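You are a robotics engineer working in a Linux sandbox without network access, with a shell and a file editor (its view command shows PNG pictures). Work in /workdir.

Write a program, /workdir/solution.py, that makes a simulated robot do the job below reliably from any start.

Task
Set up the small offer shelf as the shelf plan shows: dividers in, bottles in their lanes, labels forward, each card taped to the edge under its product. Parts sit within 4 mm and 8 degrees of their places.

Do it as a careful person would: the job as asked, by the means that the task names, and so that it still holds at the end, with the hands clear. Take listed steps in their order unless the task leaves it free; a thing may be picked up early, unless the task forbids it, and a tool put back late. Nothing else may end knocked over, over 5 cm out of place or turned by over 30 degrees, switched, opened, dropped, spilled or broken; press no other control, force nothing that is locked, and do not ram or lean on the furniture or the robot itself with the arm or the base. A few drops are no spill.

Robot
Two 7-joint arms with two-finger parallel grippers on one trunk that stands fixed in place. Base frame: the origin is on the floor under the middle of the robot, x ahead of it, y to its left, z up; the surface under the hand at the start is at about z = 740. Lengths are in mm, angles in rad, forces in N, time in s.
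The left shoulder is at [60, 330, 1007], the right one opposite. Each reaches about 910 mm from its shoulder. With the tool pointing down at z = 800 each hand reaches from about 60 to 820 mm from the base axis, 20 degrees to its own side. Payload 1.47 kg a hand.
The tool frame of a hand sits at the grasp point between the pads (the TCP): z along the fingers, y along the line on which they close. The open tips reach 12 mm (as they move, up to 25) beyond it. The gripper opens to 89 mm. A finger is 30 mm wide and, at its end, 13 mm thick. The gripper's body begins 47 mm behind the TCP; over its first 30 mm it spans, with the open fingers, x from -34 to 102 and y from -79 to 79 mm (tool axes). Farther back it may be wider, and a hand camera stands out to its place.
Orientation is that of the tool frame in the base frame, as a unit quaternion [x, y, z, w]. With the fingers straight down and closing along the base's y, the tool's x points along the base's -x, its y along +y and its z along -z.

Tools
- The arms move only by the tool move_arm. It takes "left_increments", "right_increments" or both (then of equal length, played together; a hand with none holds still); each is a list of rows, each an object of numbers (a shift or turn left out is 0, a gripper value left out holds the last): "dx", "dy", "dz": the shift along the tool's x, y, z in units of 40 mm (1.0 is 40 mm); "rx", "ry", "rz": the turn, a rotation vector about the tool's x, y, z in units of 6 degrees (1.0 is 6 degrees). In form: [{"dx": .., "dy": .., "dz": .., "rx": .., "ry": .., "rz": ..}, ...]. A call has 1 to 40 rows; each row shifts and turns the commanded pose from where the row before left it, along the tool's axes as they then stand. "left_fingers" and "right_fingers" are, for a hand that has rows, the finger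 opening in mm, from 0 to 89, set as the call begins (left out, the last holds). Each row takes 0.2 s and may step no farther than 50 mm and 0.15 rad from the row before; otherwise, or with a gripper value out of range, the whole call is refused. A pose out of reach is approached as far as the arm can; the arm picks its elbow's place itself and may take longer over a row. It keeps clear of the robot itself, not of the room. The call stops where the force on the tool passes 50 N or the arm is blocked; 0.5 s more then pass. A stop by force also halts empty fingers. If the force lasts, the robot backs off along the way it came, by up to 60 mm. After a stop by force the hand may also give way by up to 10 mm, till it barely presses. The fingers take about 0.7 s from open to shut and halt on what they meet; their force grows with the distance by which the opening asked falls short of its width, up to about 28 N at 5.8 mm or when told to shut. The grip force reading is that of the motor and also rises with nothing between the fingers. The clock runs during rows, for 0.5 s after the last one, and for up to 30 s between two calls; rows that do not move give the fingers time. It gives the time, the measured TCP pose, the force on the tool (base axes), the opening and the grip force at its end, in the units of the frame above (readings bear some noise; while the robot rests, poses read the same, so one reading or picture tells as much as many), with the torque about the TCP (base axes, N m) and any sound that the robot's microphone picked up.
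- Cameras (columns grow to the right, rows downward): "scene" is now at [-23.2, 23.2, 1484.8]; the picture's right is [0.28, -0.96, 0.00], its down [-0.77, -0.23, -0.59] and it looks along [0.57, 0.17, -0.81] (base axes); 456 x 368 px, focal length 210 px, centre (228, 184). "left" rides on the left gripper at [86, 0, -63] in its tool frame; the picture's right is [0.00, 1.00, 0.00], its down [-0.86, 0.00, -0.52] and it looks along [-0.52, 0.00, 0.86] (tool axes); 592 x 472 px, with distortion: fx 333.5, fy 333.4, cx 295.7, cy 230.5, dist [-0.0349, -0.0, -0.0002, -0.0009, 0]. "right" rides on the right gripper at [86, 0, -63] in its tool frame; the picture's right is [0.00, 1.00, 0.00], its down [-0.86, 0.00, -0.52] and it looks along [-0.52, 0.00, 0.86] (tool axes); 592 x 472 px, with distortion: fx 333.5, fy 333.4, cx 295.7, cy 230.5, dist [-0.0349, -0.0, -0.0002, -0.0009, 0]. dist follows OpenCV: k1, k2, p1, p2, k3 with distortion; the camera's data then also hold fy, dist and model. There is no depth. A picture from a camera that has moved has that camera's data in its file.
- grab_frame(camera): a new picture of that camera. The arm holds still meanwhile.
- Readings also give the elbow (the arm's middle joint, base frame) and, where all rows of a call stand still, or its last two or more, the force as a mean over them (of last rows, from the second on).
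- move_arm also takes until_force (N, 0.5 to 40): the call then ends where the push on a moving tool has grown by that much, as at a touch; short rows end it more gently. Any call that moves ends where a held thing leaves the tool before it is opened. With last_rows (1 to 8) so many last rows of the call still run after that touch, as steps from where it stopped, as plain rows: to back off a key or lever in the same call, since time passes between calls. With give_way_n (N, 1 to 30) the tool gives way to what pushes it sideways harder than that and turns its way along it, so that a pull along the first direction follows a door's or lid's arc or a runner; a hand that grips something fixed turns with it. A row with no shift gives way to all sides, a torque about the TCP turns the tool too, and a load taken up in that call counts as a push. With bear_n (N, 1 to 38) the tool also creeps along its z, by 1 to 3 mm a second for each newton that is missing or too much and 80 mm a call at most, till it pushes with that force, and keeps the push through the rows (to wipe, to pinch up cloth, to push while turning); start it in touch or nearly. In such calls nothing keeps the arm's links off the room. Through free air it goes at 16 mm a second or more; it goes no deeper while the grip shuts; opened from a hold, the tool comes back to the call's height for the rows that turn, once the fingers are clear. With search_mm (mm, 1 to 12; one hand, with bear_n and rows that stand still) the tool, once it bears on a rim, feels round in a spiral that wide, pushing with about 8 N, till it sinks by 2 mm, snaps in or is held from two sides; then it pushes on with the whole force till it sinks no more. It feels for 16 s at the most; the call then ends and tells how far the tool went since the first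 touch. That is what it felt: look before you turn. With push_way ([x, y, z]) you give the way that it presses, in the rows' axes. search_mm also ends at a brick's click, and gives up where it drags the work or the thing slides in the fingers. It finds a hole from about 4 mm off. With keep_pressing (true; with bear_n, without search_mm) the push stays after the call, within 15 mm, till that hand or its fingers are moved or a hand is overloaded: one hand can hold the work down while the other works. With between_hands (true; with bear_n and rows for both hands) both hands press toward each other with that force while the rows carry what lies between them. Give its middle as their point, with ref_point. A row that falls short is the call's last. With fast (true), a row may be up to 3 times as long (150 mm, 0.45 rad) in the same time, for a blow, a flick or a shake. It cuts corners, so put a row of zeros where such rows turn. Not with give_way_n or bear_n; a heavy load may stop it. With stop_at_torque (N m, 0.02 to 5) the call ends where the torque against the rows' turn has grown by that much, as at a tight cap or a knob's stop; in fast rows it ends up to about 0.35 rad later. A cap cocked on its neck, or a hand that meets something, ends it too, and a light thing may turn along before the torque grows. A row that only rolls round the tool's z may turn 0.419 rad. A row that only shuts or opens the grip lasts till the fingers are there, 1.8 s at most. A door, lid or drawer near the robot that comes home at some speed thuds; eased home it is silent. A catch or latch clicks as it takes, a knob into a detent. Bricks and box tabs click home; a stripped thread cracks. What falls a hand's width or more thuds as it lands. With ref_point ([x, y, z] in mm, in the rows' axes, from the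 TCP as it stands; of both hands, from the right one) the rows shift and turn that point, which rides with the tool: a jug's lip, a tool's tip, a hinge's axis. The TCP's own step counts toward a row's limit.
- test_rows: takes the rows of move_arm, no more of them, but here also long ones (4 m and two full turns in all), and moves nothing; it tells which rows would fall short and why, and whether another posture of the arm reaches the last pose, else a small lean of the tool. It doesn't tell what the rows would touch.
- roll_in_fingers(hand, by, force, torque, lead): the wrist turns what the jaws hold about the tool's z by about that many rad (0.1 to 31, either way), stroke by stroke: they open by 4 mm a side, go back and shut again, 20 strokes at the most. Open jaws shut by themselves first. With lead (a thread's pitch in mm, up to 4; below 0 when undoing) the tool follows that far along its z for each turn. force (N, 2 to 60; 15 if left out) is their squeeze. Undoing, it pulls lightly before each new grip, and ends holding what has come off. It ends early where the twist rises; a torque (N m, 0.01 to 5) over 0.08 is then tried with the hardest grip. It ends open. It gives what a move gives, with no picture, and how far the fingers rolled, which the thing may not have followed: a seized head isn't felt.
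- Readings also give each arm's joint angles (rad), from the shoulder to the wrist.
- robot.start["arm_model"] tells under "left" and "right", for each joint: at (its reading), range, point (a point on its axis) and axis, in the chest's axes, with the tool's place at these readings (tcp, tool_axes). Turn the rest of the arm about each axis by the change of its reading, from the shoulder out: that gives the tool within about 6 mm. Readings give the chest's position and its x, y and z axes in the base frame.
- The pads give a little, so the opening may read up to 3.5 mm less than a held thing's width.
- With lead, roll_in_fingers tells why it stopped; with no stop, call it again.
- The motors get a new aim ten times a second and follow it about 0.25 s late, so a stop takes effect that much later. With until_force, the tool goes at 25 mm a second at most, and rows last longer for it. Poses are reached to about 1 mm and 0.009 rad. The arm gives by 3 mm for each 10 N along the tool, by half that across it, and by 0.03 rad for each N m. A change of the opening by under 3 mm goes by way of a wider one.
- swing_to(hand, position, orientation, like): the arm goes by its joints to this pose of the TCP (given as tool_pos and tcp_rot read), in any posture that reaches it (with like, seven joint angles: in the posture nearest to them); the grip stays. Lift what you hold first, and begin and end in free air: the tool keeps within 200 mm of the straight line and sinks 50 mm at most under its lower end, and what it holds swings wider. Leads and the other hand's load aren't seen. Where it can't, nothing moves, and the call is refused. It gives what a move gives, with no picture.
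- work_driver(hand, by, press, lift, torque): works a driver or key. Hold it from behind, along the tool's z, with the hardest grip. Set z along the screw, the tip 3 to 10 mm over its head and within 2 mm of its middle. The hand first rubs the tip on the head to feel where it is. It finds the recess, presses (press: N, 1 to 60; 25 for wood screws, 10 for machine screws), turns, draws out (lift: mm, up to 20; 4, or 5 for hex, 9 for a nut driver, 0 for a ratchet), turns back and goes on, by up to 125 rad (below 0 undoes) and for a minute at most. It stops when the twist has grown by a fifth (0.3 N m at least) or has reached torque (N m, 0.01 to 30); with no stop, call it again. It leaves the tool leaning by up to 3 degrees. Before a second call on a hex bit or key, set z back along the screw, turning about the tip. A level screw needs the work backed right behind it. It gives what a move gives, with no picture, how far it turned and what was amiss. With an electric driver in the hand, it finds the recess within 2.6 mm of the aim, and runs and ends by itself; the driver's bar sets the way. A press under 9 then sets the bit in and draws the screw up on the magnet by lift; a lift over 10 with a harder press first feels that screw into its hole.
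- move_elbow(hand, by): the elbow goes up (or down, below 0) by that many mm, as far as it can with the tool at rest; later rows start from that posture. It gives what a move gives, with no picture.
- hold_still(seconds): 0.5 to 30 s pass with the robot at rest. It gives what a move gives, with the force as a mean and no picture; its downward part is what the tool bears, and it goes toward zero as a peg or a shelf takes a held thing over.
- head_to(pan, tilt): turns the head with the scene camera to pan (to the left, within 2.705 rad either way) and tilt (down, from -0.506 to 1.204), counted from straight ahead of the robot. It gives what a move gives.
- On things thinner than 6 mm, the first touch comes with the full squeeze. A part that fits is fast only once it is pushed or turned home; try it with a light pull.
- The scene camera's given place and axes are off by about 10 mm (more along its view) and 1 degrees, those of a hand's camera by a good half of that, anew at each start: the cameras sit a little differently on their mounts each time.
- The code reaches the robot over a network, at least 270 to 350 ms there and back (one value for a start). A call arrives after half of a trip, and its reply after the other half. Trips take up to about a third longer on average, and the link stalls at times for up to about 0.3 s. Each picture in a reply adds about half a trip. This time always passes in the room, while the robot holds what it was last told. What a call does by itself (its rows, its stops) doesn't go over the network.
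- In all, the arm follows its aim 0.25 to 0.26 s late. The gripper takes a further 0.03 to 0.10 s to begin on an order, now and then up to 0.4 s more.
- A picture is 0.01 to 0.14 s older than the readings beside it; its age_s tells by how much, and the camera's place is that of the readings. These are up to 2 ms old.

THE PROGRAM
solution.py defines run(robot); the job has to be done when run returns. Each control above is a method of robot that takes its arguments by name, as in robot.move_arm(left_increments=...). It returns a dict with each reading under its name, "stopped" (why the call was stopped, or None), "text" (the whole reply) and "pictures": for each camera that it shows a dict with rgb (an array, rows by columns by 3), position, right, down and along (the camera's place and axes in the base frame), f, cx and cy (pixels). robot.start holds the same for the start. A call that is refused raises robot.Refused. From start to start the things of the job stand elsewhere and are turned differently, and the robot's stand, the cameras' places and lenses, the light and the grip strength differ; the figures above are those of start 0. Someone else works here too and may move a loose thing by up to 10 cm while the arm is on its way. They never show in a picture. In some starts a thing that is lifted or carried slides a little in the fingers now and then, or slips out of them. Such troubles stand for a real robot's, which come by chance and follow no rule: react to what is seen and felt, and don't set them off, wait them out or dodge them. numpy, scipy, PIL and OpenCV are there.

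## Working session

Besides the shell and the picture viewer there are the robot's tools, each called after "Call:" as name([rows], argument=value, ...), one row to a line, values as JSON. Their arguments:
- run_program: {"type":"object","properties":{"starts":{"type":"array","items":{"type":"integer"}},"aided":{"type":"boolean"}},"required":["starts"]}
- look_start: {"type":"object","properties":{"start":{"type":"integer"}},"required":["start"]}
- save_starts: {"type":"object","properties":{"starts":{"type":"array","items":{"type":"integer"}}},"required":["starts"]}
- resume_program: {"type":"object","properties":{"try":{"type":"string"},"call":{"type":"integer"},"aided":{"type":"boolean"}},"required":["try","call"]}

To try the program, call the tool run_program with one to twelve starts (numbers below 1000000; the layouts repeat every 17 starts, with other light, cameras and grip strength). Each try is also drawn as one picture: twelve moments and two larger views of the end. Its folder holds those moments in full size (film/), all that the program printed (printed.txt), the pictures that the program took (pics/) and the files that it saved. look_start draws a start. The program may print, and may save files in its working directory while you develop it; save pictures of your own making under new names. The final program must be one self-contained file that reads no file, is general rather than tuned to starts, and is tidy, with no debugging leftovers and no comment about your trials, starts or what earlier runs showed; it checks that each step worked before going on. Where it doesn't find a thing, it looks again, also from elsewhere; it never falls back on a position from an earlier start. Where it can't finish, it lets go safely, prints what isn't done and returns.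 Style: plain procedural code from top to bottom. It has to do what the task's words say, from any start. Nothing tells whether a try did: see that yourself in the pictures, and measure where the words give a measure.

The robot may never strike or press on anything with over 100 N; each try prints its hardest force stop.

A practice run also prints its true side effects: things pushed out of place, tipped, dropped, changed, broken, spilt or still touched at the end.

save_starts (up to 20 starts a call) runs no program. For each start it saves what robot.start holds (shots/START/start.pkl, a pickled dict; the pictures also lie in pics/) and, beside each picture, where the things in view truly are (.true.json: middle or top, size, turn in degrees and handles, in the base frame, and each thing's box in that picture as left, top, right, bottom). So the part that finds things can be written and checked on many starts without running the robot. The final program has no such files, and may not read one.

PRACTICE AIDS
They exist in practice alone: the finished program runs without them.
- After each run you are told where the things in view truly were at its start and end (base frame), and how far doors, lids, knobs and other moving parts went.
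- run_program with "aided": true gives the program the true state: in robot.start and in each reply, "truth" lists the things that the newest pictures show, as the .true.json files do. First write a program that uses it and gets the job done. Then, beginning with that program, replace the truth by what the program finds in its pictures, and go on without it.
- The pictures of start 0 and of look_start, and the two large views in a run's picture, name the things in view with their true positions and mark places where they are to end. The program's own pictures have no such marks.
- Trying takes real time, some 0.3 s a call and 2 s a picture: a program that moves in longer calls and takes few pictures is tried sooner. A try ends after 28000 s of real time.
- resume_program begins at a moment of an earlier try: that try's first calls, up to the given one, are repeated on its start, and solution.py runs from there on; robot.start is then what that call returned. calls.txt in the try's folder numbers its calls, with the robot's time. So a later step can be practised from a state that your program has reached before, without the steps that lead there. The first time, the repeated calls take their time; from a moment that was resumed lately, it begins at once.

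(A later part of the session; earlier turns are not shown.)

View /workdir/pics/a.png

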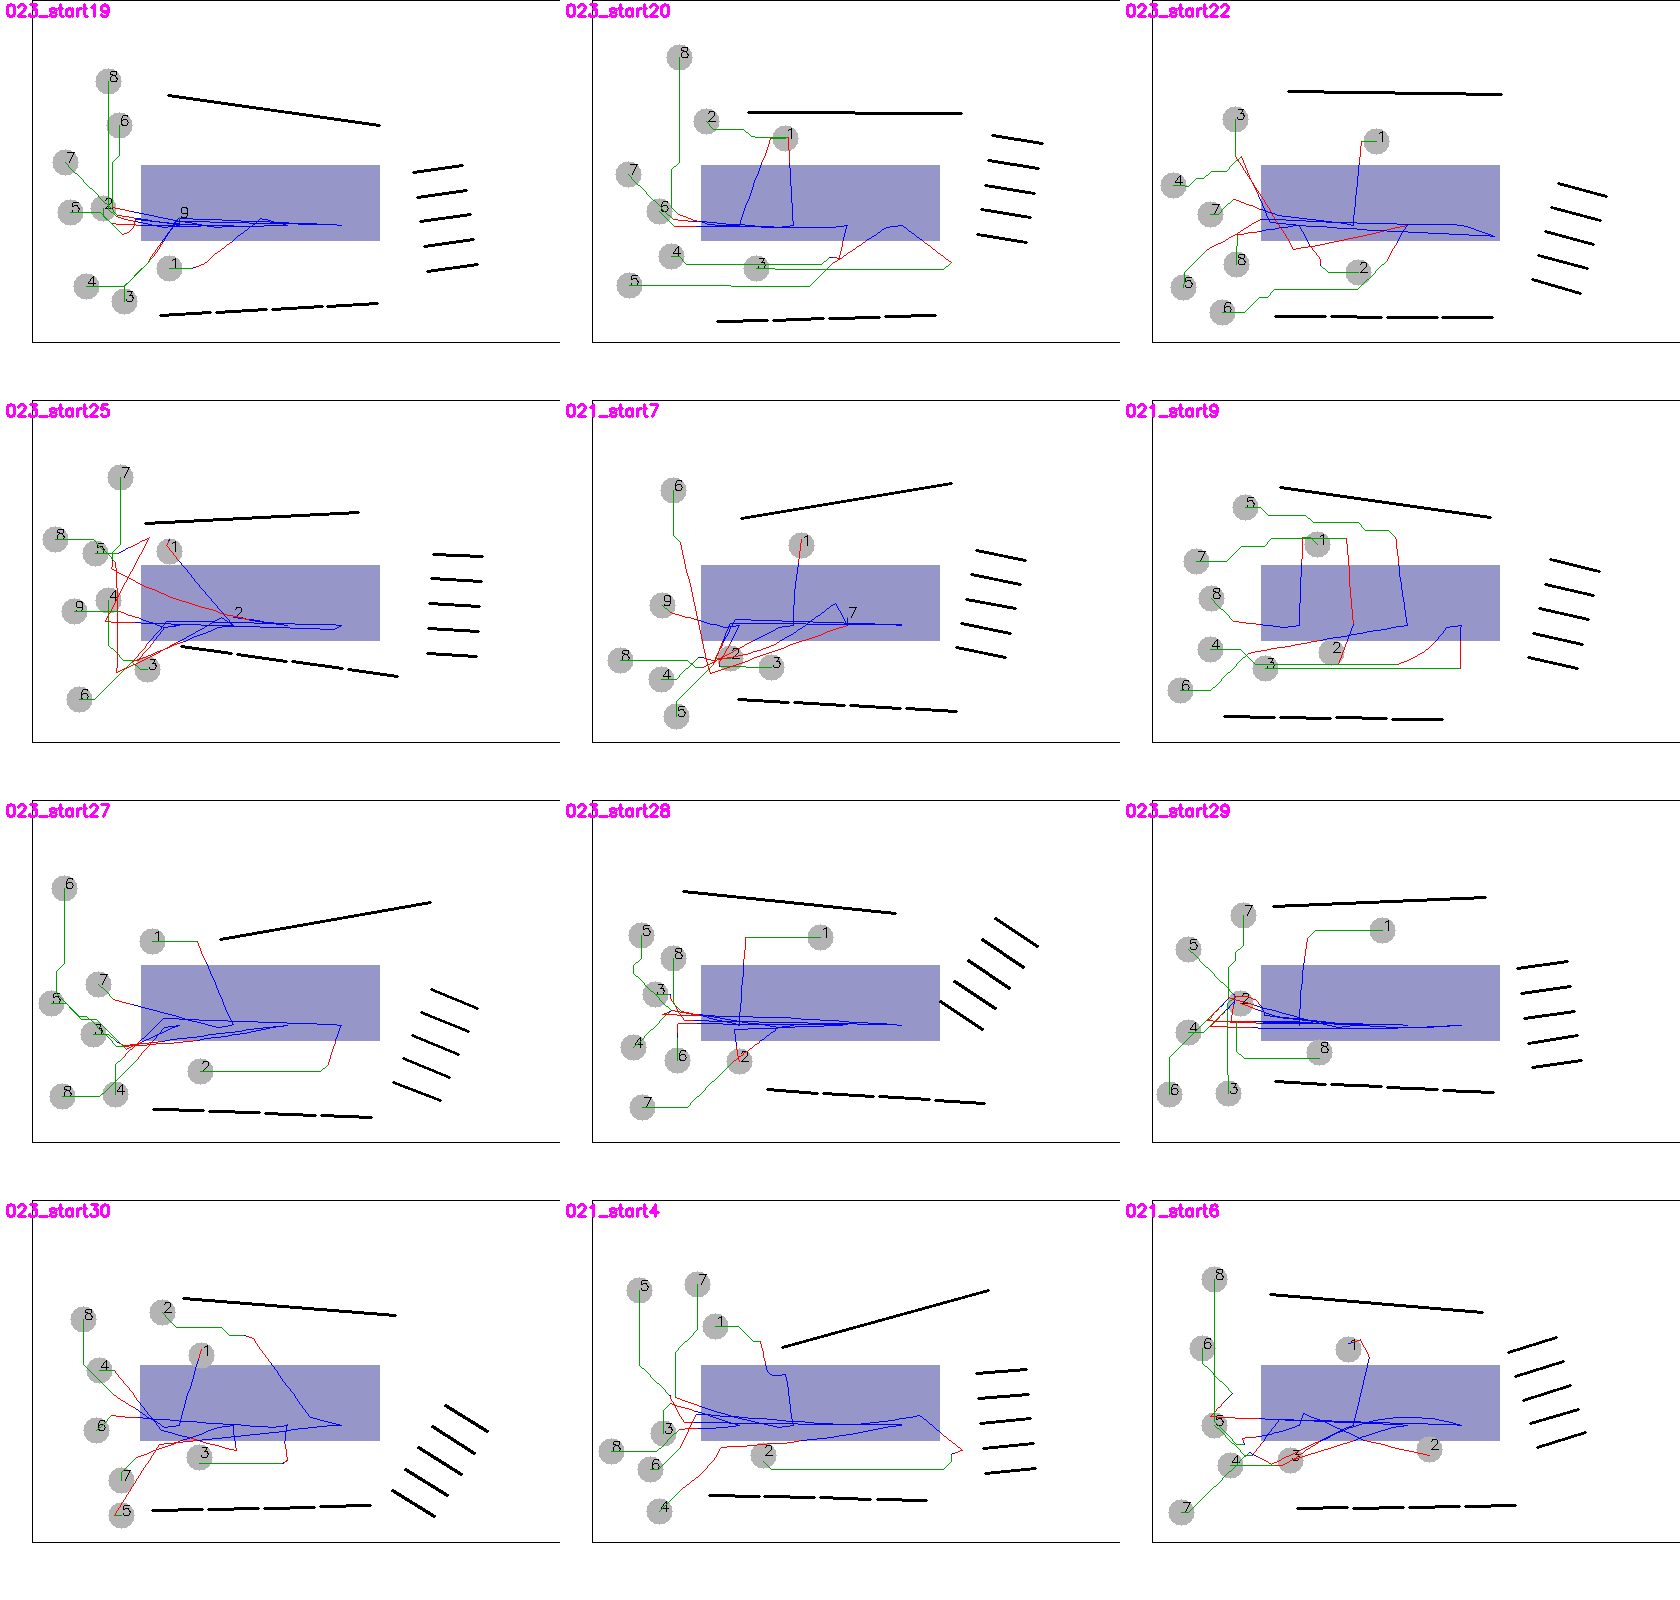

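```bash
cd /workdir; ls; wc -l src/*.py; cat build.sh; cat dev/tail_log.py
```

```text
__pycache__
build.sh
dev
pics
runs
shots
solution.py
src
start0
t_truth.py
   92 src/a_base.py
  100 src/b_arm.py
  292 src/c_motion.py
  121 src/d_camera.py
  123 src/e_shelf.py
  146 src/f_colour.py
  144 src/g_fit.py
  287 src/g_hunt.py
  250 src/h_plan.py
  257 src/i_handle.py
  169 src/j_job.py
 1981 total
#!/bin/bash
# build.sh extra-files... : joins src/*.py and the given files into solution.py
cd /workdir && cat src/[a-z]_*.py "$@" > solution.py && python3 -m py_compile solution.py && wc -l solution.py


# ---- development only
import pickle, time, copy
np.set_printoptions(precision=2, suppress=True, linewidth=170)
LOG = dict(n=0, truth=None, calls=0, focus=None)
def light(t): return SimpleNamespace(**{k: v for k, v in vars(t).items() if k != 'views'}, views=[])
def state():
    d = {k: v for k, v in vars(world).items() if k not in ('robot', 'reading', 'things', 'load', 'dbg', 'arm')}
    d['things'] = [light(t) for t in world.things]
    d['load'] = {h: next((l for l, t in zip(d['things'], world.things) if t is world.load[h]), None) for h in HANDS}
    d['focus'] = next((l for l, t in zip(d['things'], world.things) if t is LOG['focus']), None)
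    return d
def out(*a):
    with open('moves.txt', 'a') as o: print(*a, file=o)
def note(what, *a):
    if what in ('confirm', 'review', 'load'):
        t, f = a[:2]; ref = a[2] if what == 'load' else t.pose; e = inverse(ref) @ f.pose
        out('##', 'v%d' % LOG['n'], what, name_of(t), '%.2f' % f.share, f.agree, f.expected, 'd', e[:3, 3], np.degrees(rotation_vector(e)), 'mid', apply(f.pose, MIDDLE[t.kind]))
        if what == 'load' and (distance(ref, f.pose) > 4 or angle_between(ref, f.pose) > .07 or f.share < .5): print('  v%d load' % LOG['n'], name_of(t), '%.2f' % f.share, e[:3, 3].round(), np.degrees(rotation_vector(e)).round())
    else: out('##', what, *a)
_report = report
def report(trouble):
    print('%.0f s c%d v%d: %s' % (world.reading['clock'], LOG['calls'], LOG['n'], str(trouble)[:110])); out('## TROUBLE', trouble)
    pickle.dump(state(), open('s%03d.pkl' % LOG['calls'], 'wb'))
_move_thing = move_thing
def move_thing(thing, place):
    LOG['focus'] = thing; out('## MOVE', name_of(thing), apply(inverse(world.shelf), thing.pose[:3, 3]), '->', apply(inverse(world.shelf), place.pose[:3, 3]))
    return _move_thing(thing, place)
_locate = locate
def locate(thing, views, anyhow):
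    _locate(thing, views, anyhow); f = world.dbg
    out('## locate', 'v%d' % LOG['n'], name_of(thing), f and ('%.2f %.2f' % (f.share, f.likely)), thing.pose is not None and (middle_of(thing).round(1).tolist(), round(np.degrees(tilt_of(thing.pose)))))
    if anyhow or thing.pose is None: print('  v%d locate' % LOG['n'], name_of(thing), 'no' if thing.pose is None else (middle_of(thing).round().tolist(), round(np.degrees(tilt_of(thing.pose)))))
_lay_out = lay_out
def lay_out():
    _lay_out(); pickle.dump(state(), open('survey.pkl', 'wb'))
    if globals().get('ONLY_SURVEY'): raise KeyError('survey only')
_survey = survey
def survey():
    if not globals().get('RESUME'): return _survey()
    r = pickle.load(open(RESUME, 'rb'))
    for k, v in r.items():
        if k not in ('picture', 'camera', 'truth', 'call', 'tag', 'reading', 'aim', 'opening', 'focus'): setattr(world, k, v)
class Spy:
    def __init__(self, robot):
        self._r = robot; self.start = robot.start; self.Refused = robot.Refused
    def __getattr__(self, name):
        f = getattr(self._r, name)
        def call(**a):
            r = f(**a); LOG['calls'] += 1
            if name == 'grab_frame':
                LOG['n'] += 1; LOG['truth'] = r.get('truth')
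                cam = a['camera']
                pic = dict(r['pictures'][cam]); pic['rgb'] = cv2.imencode('.png', pic['rgb'], [cv2.IMWRITE_PNG_COMPRESSION, 1])[1]
                import sys
                tag = []; fr = sys._getframe(1)
                while fr and len(tag) < 9: tag.append(fr.f_code.co_name); fr = fr.f_back
                pickle.dump(dict(state(), camera=cam, picture=pic, truth=r.get('truth'), call=LOG['calls'], tag=tag,
                                 reading={k: v for k, v in world.reading.items() if k not in ('pictures', 'truth', 'arm_model')}), open('v%03d.pkl' % LOG['n'], 'wb'))
                out(LOG['calls'], 'pic v%d' % LOG['n'], cam, tag[1:4])
            else:
                extra = [l for l in r['text'].split('\n') if not l.startswith(('left_', 'right_', 'clock', 'chest', 'head pan', 'left joints', 'right joints'))]
                for h in [h for h in HANDS if h + '_increments' in a or a.get('hand') == h]:
                    out(LOG['calls'], name, 't=%.1f' % r['clock'], h[0], len(a.get(h + '_increments', [])), np.array(r[h + '_tool_pos']), 'w', r[h + '_width'], 'F', r[h + '_contact_force'],
                        'q', np.array(r[h + '_joint angles']).round(1).tolist(), r['stopped'] or '', extra or '')
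            return r
        return call
_run = run
def run(robot):
    t = time.time(); c = time.process_time()
    try:
        _run(Spy(robot))
    except Exception as e:
        import traceback
        print('CRASH', repr(e)[:150], [(f.name, f.lineno) for f in traceback.extract_tb(e.__traceback__)][2:])
    finally:
        pickle.dump(state(), open('end.pkl', 'wb'))
        print('[dev] real %.0f s, cpu %.0f s, calls %d, pictures %d, clock %.0f' % (time.time() - t, time.process_time() - c, LOG['calls'], LOG['n'], world.reading['clock']))
```

```bash
cd /workdir; cat src/a_base.py src/b_arm.py src/c_motion.py
```

```text
"""Sets up the offer shelf: dividers into the slots, bottles into the lanes, cards onto the edge.

Lengths are in mm. A pose is a 4 x 4 matrix in the base frame. The shelf's frame lies in the middle
of the deck's front edge, with x to the back, y to the left and z up. A thing's frame has the same
axes once the thing is in its place; it lies in a bottle's foot and in a plate's top edge.
"""
import functools
import itertools
from types import SimpleNamespace

import cv2
import numpy as np
from scipy.ndimage import gaussian_filter1d
from scipy.optimize import least_squares
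from scipy.sparse.csgraph import dijkstra
from scipy.spatial import KDTree
from scipy.spatial.transform import Rotation

HANDS = ("left", "right")
SIDE = {"left": 1, "right": -1}
OTHER = {"left": "right", "right": "left"}
PRODUCTS = ("floor wash", "surface cleaner", "bath cleaner", "toilet gel")

TABLE_Z = 740.0
DECK_HEIGHT = 104.4
DECK_DEPTH, DECK_HALF, POST_HALF = 148.9, 238.0, 242.0
PITCH, SLOT_X = 108.0, 78.0

world = SimpleNamespace()


# ---------------------------------------------------------------- geometry

def unit(vector):
    return np.asarray(vector, float) / np.linalg.norm(vector)


def wrap(angle):
    return (angle + np.pi) % (2 * np.pi) - np.pi


def shift(x, y, z):
    pose = np.eye(4)
    pose[:3, 3] = x, y, z
    return pose


def turn(x, y, z):
    pose = np.eye(4)
    pose[:3, :3] = cv2.Rodrigues(np.array([x, y, z], float))[0]
    return pose


def upright(x, y, z, yaw):
    return shift(x, y, z) @ turn(0, 0, yaw)


def inverse(pose):
    return np.linalg.inv(pose)


def apply(pose, points):
    return np.asarray(points, float) @ pose[:3, :3].T + pose[:3, 3]


def rotation_vector(pose):
    return Rotation.from_matrix(pose[:3, :3]).as_rotvec()


def yaw_of(pose):
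    return np.arctan2(pose[1, 0] - pose[0, 1], pose[0, 0] + pose[1, 1])


def tilt_of(pose):
    return np.arccos(np.clip(pose[2, 2], -1, 1))


def distance(first, second):
    return np.linalg.norm(first[:3, 3] - second[:3, 3])


def angle_between(first, second):
    return np.linalg.norm(rotation_vector(inverse(first) @ second))


def grid(*axes):
    return np.stack(np.meshgrid(*axes, indexing="ij"), -1).reshape(-1, len(axes)).astype(float)


DOWN = turn(np.pi, 0, 0)


# ---------------------------------------------------------------- the arms' reach

def load_arms(start):
    chest = np.eye(4)
    chest[:3, :3], chest[:3, 3] = np.transpose(start["chest axes"]), start["chest position"]
    world.arm = {}
    for hand in HANDS:
        model = start["arm_model"][hand]
        axes = np.array([unit(chest[:3, :3] @ axis) for axis in model["axis"]])
        tool = turn(*Rotation.from_matrix(chest[:3, :3] @ np.transpose(model["tool_axes"])).as_rotvec())
        tool[:3, 3] = apply(chest, model["tcp"])
        points = apply(chest, model["point"])
        cross = np.array([np.cross(np.eye(3), axis) for axis in axes])
        world.arm[hand] = SimpleNamespace(
            zero=np.array(model["at"]), limits=np.transpose(model["range"]), points=points, axes=axes,
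            cross=cross, cross2=cross @ cross, tool=tool, shoulder=points[0])


def forward(hand, joints):
    """The tool's pose, and a point on each joint's axis with that axis."""
    arm = world.arm[hand]
    angles = (joints - arm.zero)[:, None, None]
    turns = np.eye(3) + np.sin(angles) * arm.cross + (1 - np.cos(angles)) * arm.cross2
    links = np.tile(np.eye(4), (7, 1, 1))
    links[:, :3, :3], links[:, :3, 3] = turns, arm.points - (turns @ arm.points[..., None])[..., 0]
    for i in range(1, 7):
        links[i] = links[i - 1] @ links[i]
    points = (links[:, :3, :3] @ arm.points[..., None])[..., 0] + links[:, :3, 3]
    return links[6] @ arm.tool, points, (links[:, :3, :3] @ arm.axes[..., None])[..., 0]


def solve_joints(hand, pose, joints, spare=0.06):
    """The joints nearest to the given ones that reach the pose, or None."""
    low, high = world.arm[hand].limits
    for _ in range(25):
        tool, points, axes = forward(hand, joints)
        miss = np.concatenate([pose[:3, 3] - tool[:3, 3], 200 * cv2.Rodrigues(pose[:3, :3] @ tool[:3, :3].T)[0][:, 0]])
        if miss @ miss < 0.25:
            return joints if np.all((joints > low + spare) & (joints < high - spare)) else None
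        jacobian = np.vstack([np.cross(axes, tool[:3, 3] - points).T, 200 * axes.T])
        step = jacobian.T @ np.linalg.solve(jacobian @ jacobian.T + 25 * np.eye(6), miss)
        joints = joints + step * min(1, 0.35 / np.abs(step).max())
    return None


def bearing(hand, point):
    way = point - world.arm[hand].shoulder
    return np.arctan2(way[1], way[0])


def lean_and_roll(hand, pose):
    """The tool's lean from straight down, and its roll from the camera facing away from the shoulder."""
    axis = np.array([pose[1, 2], -pose[0, 2], 0])
    size = np.linalg.norm(axis)
    lean = axis / max(size, 1e-9) * np.arctan2(size, -pose[2, 2])
    side = turn(*-lean)[:3, :3] @ pose[:3, 0]
    return lean, wrap(np.arctan2(side[1], side[0]) - bearing(hand, pose[:3, 3] - 200 * pose[:3, 2]))


def stretch(hand, pose):
    """How far the wrist is from the shoulder; the straight arm spans 649 mm."""
    way = pose[:3, 3] - 247 * pose[:3, 2] - world.arm[hand].shoulder
    along = way @ pose[:3, 2]
    return np.hypot(along, np.sqrt(max(way @ way - along ** 2, 0)) - 76)


def easy_joints(hand, pose):
    """The joints that reach the pose with the elbow up, well within their ranges, or None."""
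    roll = lean_and_roll(hand, pose)[1]
    if not 190 < stretch(hand, pose) < 644 or abs(roll) > 2.75:
        return None
    guess = [-SIDE[hand] * bearing(hand, pose[:3, 3] - 200 * pose[:3, 2]), 0.2, 0, 1.6, 0, 1.3, SIDE[hand] * roll]
    joints = solve_joints(hand, pose, np.array(guess), spare=0.25)
    return joints if joints is not None and 0.3 < joints[5] < 2.7 and abs(joints[4]) < 1.7 else None


def between(hand, start, goal, step=40.0):
    """Poses along the straight line, rolling the way round that the last joint allows."""
    (lean0, roll0), (lean1, roll1) = lean_and_roll(hand, start), lean_and_roll(hand, goal)
    yaw0 = roll0 + bearing(hand, start[:3, 3] - 200 * start[:3, 2])
    yaw1 = roll1 + bearing(hand, goal[:3, 3] - 200 * goal[:3, 2])
    if abs(wrap(yaw1 - yaw0)) < 0.3:
        yaw1 = yaw0 + wrap(yaw1 - yaw0)
    count = int(max(distance(start, goal) / step, (np.linalg.norm(lean1 - lean0) + abs(yaw1 - yaw0)) / 0.13)) + 1
    return [shift(*(start[:3, 3] * (1 - t) + goal[:3, 3] * t)) @ turn(*(lean0 * (1 - t) + lean1 * t))
            @ turn(0, 0, yaw0 * (1 - t) + yaw1 * t) @ DOWN for t in np.arange(1, count + 1) / count]


def follow(hand, poses, joints):
    """The joints that the arm goes through along the poses, or None where it cannot follow."""
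    track = []
    for pose in poses:
        after = solve_joints(hand, pose, joints) if stretch(hand, pose) < 647 else None
        if after is None or np.abs(after - joints).max() > 0.45:
            return None
        joints = after
        track.append(joints)
    return track


# ---------------------------------------------------------------- room to move in

def box(pose, low, high):
    low, high = np.array(low, float), np.array(high, float)
    return pose @ shift(*(low + high) / 2), np.abs(high - low) / 2


def boxes_of(thing, pose):
    if thing.kind == "bottle":
        return [box(pose, (-18.5, -27, 0), (18.5, 27, 122)), box(pose, (-13.5, -13.5, 122), (13.5, 13.5, 153))]
    if thing.kind == "divider":
        return [box(pose, (-2.5, -55.5, -55), (2.5, 55.5, 0))]
    return [box(pose, (-0.5, -45, -64), (0.5, 45, 0))]


def shelf_boxes():
    return [box(world.shelf, low, high) for low, high in (
        ((0, -POST_HALF, -DECK_HEIGHT), (DECK_DEPTH, POST_HALF, 0)), ((145, -DECK_HALF, 38), (150, DECK_HALF, 59)),
        ((122, -POST_HALF, 0), (151, -222, 63)), ((122, 222, 0), (151, POST_HALF, 63)))]


def as_room(boxes):
    return np.array([inverse(pose) for pose, _ in boxes]), np.array([half for _, half in boxes])


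def loose_boxes(without=None):
    """The plan and the things whose places are known, apart from those in the hands."""
    found = [] if world.plan is None else [box(world.plan, (-3, -213, -34), (60, 213, 270))]
    for thing in world.things:
        if thing.pose is not None and all(thing is not left_out for left_out in (without, *world.load.values())):
            found += boxes_of(thing, thing.pose)
    return found


def scenery(without=None):
    """The table, the robot's neck, the shelf, the wall behind it and all that is known to stand about."""
    base = np.eye(4)
    found = [box(base, (-500, -1200, 0), (1500, 1200, TABLE_Z)), box(base, (-90, -60, 0), (30, 60, 1600))]
    if world.shelf is not None:
        found += shelf_boxes() + [box(world.shelf, (500, -900, -99), (600, 900, 900))]
    return found + world.stands + loose_boxes(without)


def obstacles(without=None):
    """Everything that an arm must not touch, with the space that it has not yet seen into."""
    return as_room(scenery(without) + world.unseen)


def hand_boxes(hand):
    tool, half = pose_of(hand), world.reading[hand + "_width"] / 2
    return [box(tool, (-16, side * half, -30), (16, side * (half + 14), 26)) for side in (-1, 1)] + [
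        box(tool, low, high) for low, high in (
            ((-18, -half - 34, -50), (18, half + 34, -20)), ((-38, -54, -290), (38, 54, -44)),
            ((-10, -88, -88), (10, 88, -42)), ((-58, -19, -130), (112, 19, -62)))]


def hand_balls(opening):
    """The gripper with its camera as balls: x, y, z and radius in the tool's frame."""
    half, link = opening / 2, -17 - opening / 6
    side = np.vstack([
        grid((-9, 9), (half + 6.5,), (18,), (7,)), grid((-9, 9), (half + 8,), (6, -7, -20), (7,)),
        grid((0,), (half + 23, half + 34.5), (link,), (6,)), [(0, half + 32, link - 15, 9)],
        grid((0,), (half + 19,), (-36, -55), (15,)), grid((-18, 0, 18), (43.5,), (-53.5,), (7,)),
        grid((-13, 13), (10, 32), (-58.5,), (12,)), grid((0,), (20,), (-80, -105), (32,)), [(0, 14, -145, 38)]])
    return np.vstack([side, side * (1, -1, 1, 1), grid((0,), (0,), (-195, -240), (48,)),
                      [(-37, 0, -93, 23), (-37, 0, -110, 22), (94, 0, -81, 23), (58, 0, -110, 20)]])


def thing_balls(thing, pose=np.eye(4)):
    """Points all over a thing, as balls of no size."""
    points = [apply(middle, grid((-1, 1), (-1, 0, 1), (-1, -0.3, 0.3, 1)) * half) for middle, half in boxes_of(thing, pose)]
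    return np.pad(np.vstack(points), ((0, 0), (0, 1)))


def carried(balls, poses):
    poses = np.asarray(poses)
    centres = balls[:, :3] @ poses[:, :3, :3].transpose(0, 2, 1) + poses[:, None, :3, 3]
    return np.concatenate([centres, np.broadcast_to(balls[:, 3:], centres.shape[:2] + (1,))], -1)


def link_balls(hand, joints):
    points = forward(hand, joints)[1]
    centres = np.vstack([np.linspace(points[1], points[3], 5)[1:], np.linspace(points[3], points[4], 7)[1:]])
    return np.pad(centres, ((0, 0), (0, 1)), constant_values=58)


def other_arm(hand):
    other = OTHER[hand]
    stand = [np.append(world.arm[other].shoulder - (0, 0, down), 70) for down in (0, 100, 200)]
    return np.vstack([stand, link_balls(other, joints_of(other)), carried(balls_of(other), [pose_of(other)])[0]])


def balls_of(hand):
    balls = hand_balls(max(world.reading[hand + "_width"], world.opening[hand]))
    return balls if world.load[hand] is None else np.vstack([balls, thing_balls(world.load[hand], inverse(world.grasp[hand].pose))])


def gaps(balls, room, arm=None):
    """How far each ball is from the nearest obstacle; the other arm counts as 30 mm thicker than it is."""
    x, y, z, radius = flat = balls.reshape(-1, 4).T.astype(np.float32)
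    frames, halves = (part.astype(np.float32) for part in room)
    beyond = [np.abs(frames[:, i, :3] @ flat[:3] + frames[:, i, 3:]) - halves[:, i, None] for i in range(3)]
    gap = np.sqrt(sum(np.maximum(each, 0) ** 2 for each in beyond).min(0))
    if arm is not None:
        ax, ay, az, thick = arm.T.astype(np.float32)[..., None]
        gap = np.minimum(gap, (np.sqrt((x - ax) ** 2 + (y - ay) ** 2 + (z - az) ** 2) - thick - 30).min(0))
    return (gap - radius).reshape(balls.shape[:-1])


def depths(eye, ways, room):
    """How far along each way from the eye, in its own lengths, the first obstacle lies."""
    start = (room[0][:, :3, :3] @ eye + room[0][:, :3, 3]).astype(np.float32)
    enter, leave = -np.inf, np.inf
    for i in range(3):
        way = room[0][:, i, :3].astype(np.float32) @ ways.T.astype(np.float32) + 1e-9
        near, far = ((side * room[1][:, i] - start[:, i]).astype(np.float32)[:, None] / way for side in (-1, 1))
        enter, leave = np.maximum(enter, np.minimum(near, far)), np.minimum(leave, np.maximum(near, far))
    return np.where((enter < leave) & (leave > 0), enter, 1e4).min(0)


def in_sight(eye, points, room):
    return depths(eye, points - eye, room) > 0.985


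def within_reach(hand, pose, pivot, leans=range(0, 46, 5), limit=630):
    """The pose, leaned about the pivot (a point of the tool) until the arm reaches it; or None."""
    point = apply(pose, pivot)
    way = bearing(hand, point)
    for lean in np.radians(leans):
        leaned = shift(*point) @ turn(lean * np.sin(way), -lean * np.cos(way), 0) @ shift(*-point) @ pose
        if stretch(hand, leaned) < limit:
            return leaned
    return None


def detours(hand, start, goal, pivot, hazard):
    """Lists of poses to go by: the shortest first, counting each stretch of the pivot's way by the hazard there."""
    rng = np.random.default_rng(0)
    ends = [apply(pose, pivot) for pose in (start, goal)]
    middle = between(hand, start, goal)
    middle = middle[(len(middle) - 1) // 2]
    ways = []
    for i in range(400 if hazard is None else 1200):
        level = np.interp(rng.random() ** (1 if hazard is None else 3), (0, 1), (max(ends[0][2], ends[1][2]), 1230))
        stray = rng.normal(size=(3, 2)) * np.array([[40], [130], [40]]) * (rng.random((3, 1)) < (i > 20) * 0.5)
        vias = [shift(*offset, level - apply(pose, pivot)[2]) @ pose for pose, offset in zip((start, middle, goal), stray)]
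        vias = [via for via, kept in zip(vias, rng.random(3) < 0.8) if kept and i]
        points = np.array([ends[0]] + [apply(via, pivot) for via in vias] + [ends[1]])
        weights = 1 if hazard is None else hazard(np.linspace(points[:-1], points[1:], 12).reshape(-1, 3)).reshape(12, -1).mean(0)
        ways.append(((weights * np.linalg.norm(np.diff(points, axis=0), axis=1)).sum() + 15 * len(vias), vias))
    for _, vias in sorted(ways, key=lambda way: way[0]):
        vias = [within_reach(hand, via, pivot) for via in vias]
        if all(via is not None for via in vias):
            yield vias


def route(hand, start, goal, joints, balls, room, step, hazard=None):
    """Poses from start to goal that the arm can follow with 25 mm to spare, or nearly as much as the ends leave."""
    arm = other_arm(hand)
    pivot = np.array([0, 0, balls[:, 2].max()]) if hazard is None else inverse(world.grasp[hand].pose)[:3, 3]
    ends = carried(balls, [start, goal])
    at_ends = gaps(ends, room, arm).min(1)
    at_ends = np.minimum(0.75 * at_ends, at_ends - 1)
    for_links = np.minimum(15, gaps(link_balls(hand, joints), room, arm) - 10)

    def free(poses):
        swept = carried(balls, poses)
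        gone = np.linalg.norm(swept[:, None, :, :2] - ends[..., :2], axis=3)
        return np.all(gaps(swept, room, arm) >= np.minimum(25, (at_ends[:, None] + 0.1 * gone).min(1)))

    for vias in detours(hand, start, goal, pivot, hazard):
        legs = list(itertools.pairwise([start, *vias, goal]))
        poses = [pose for leg in legs for pose in between(hand, *leg, step)]
        if min(np.hypot(*(pose[:2, 3] - world.arm[hand].shoulder[:2])) for pose in poses) < 150 or not free(poses[::3]):
            continue
        track = follow(hand, poses, joints) if free([pose for leg in legs for pose in between(hand, *leg, 10)]) else None
        if track and np.all(gaps(np.array([link_balls(hand, q) for q in track]), room, arm) > for_links):
            return poses
    return None


# ---------------------------------------------------------------- moving

def pose_of(hand):
    pose = shift(*world.reading[hand + "_tool_pos"])
    pose[:3, :3] = Rotation.from_quat(world.reading[hand + "_tcp_rot"]).as_matrix()
    return pose


def joints_of(hand):
    return np.array(world.reading[hand + "_joint angles"], float)


def play(hand, poses, fingers=None, rest=2, **options):
    """Moves the hand through the poses; gives why it was stopped, or None."""
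    rows = []
    for pose in poses:
        step = inverse(world.aim[hand]) @ pose
        values = np.concatenate([step[:3, 3] / 40, rotation_vector(step) / np.radians(6)])
        rows.append(dict(zip(("dx", "dy", "dz", "rx", "ry", "rz"), map(float, values))))
        world.aim[hand] = pose
    rows += [{"dx": 0.0}] * rest
    if fingers is not None:
        options[hand + "_fingers"] = world.opening[hand] = float(fingers)
    for first in range(0, len(rows), 40):
        world.reading = world.robot.move_arm(**{hand + "_increments": rows[first:first + 40]}, **options)
        stopped = world.reading["stopped"] or ("out of reach" if "out of reach" in world.reading["text"] else None)
        if stopped:
            world.aim[hand] = pose_of(hand)
            return stopped
    return None


def glide(hand, goal, step=20.0, **options):
    return play(hand, between(hand, world.aim[hand], goal, step), **options)


def nudge(hand, way, step=20.0, **options):
    return glide(hand, shift(*way) @ world.aim[hand], step, **options)


def set_fingers(hand, opening):
    play(hand, [], opening, rest=2 + int(abs(opening - world.reading[hand + "_width"]) / 22))


def settle(hand, goal, within=0.7):
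    """Corrects the aim until the measured pose is the goal."""
    for gain in (1, 0.8, 0.7, 0.6, 0.5, 0.5):
        miss = goal[:3, 3] - pose_of(hand)[:3, 3]
        twist = rotation_vector(goal @ inverse(pose_of(hand)))
        if np.linalg.norm(miss) < within and np.linalg.norm(twist) < 0.008:
            return
        aim = turn(*gain * twist) @ world.aim[hand]
        aim[:3, 3] = world.aim[hand][:3, 3] + gain * miss
        must(glide(hand, aim, 10.0))


def must(stopped):
    if stopped:
        raise RuntimeError(f"a move was stopped: {stopped}")


def straighten_arm(hand):
    """Brings the elbow back up and the joints back toward the middle of their ranges, where they have drifted."""
    pose, joints = pose_of(hand), joints_of(hand)
    easy = easy_joints(hand, pose)
    if easy is None or np.abs(easy - joints).max() < 0.55:
        return
    swept = carried(balls_of(hand), [forward(hand, q)[0] for q in np.linspace(joints, easy, 12)])
    if world.load[hand] is None and gaps(swept, obstacles(), other_arm(hand)).min() > 55:
        try:
            world.reading = world.robot.swing_to(
                hand=hand, position=pose[:3, 3].tolist(), like=easy.tolist(),
                orientation=Rotation.from_matrix(pose[:3, :3]).as_quat().tolist())
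        except world.robot.Refused:
            pass
    if forward(hand, easy)[1][3, 2] - forward(hand, joints_of(hand))[1][3, 2] > 20:
        world.reading = world.robot.move_elbow(hand=hand, by=300)
    world.aim[hand] = pose_of(hand)


def way_to(hand, goal, fingers=None):
    balls = balls_of(hand) if fingers is None else np.vstack([balls_of(hand), hand_balls(fingers)])
    step = 45.0 if world.load[hand] is None else 20.0
    return route(hand, world.aim[hand], goal, joints_of(hand), balls, obstacles(), step)


def travel(hand, goal, fingers=None):
    """Takes the hand to the goal, clear of everything known."""
    poses = way_to(hand, goal, fingers)
    if poses is None:
        straighten_arm(hand)
        poses = way_to(hand, goal, fingers)
    if poses is None:
        raise RuntimeError(f"the {hand} hand finds no free way")
    must(play(hand, poses, fingers, rest=3))


def park_pose(hand):
    return shift(380, SIDE[hand] * 560, 1130) @ turn(0, 0, SIDE[hand] * 0.6) @ DOWN


def is_parked(hand):
    return distance(world.aim[hand], park_pose(hand)) < 10


def park(hand):
    if not is_parked(hand):
        travel(hand, park_pose(hand))
        straighten_arm(hand)
```

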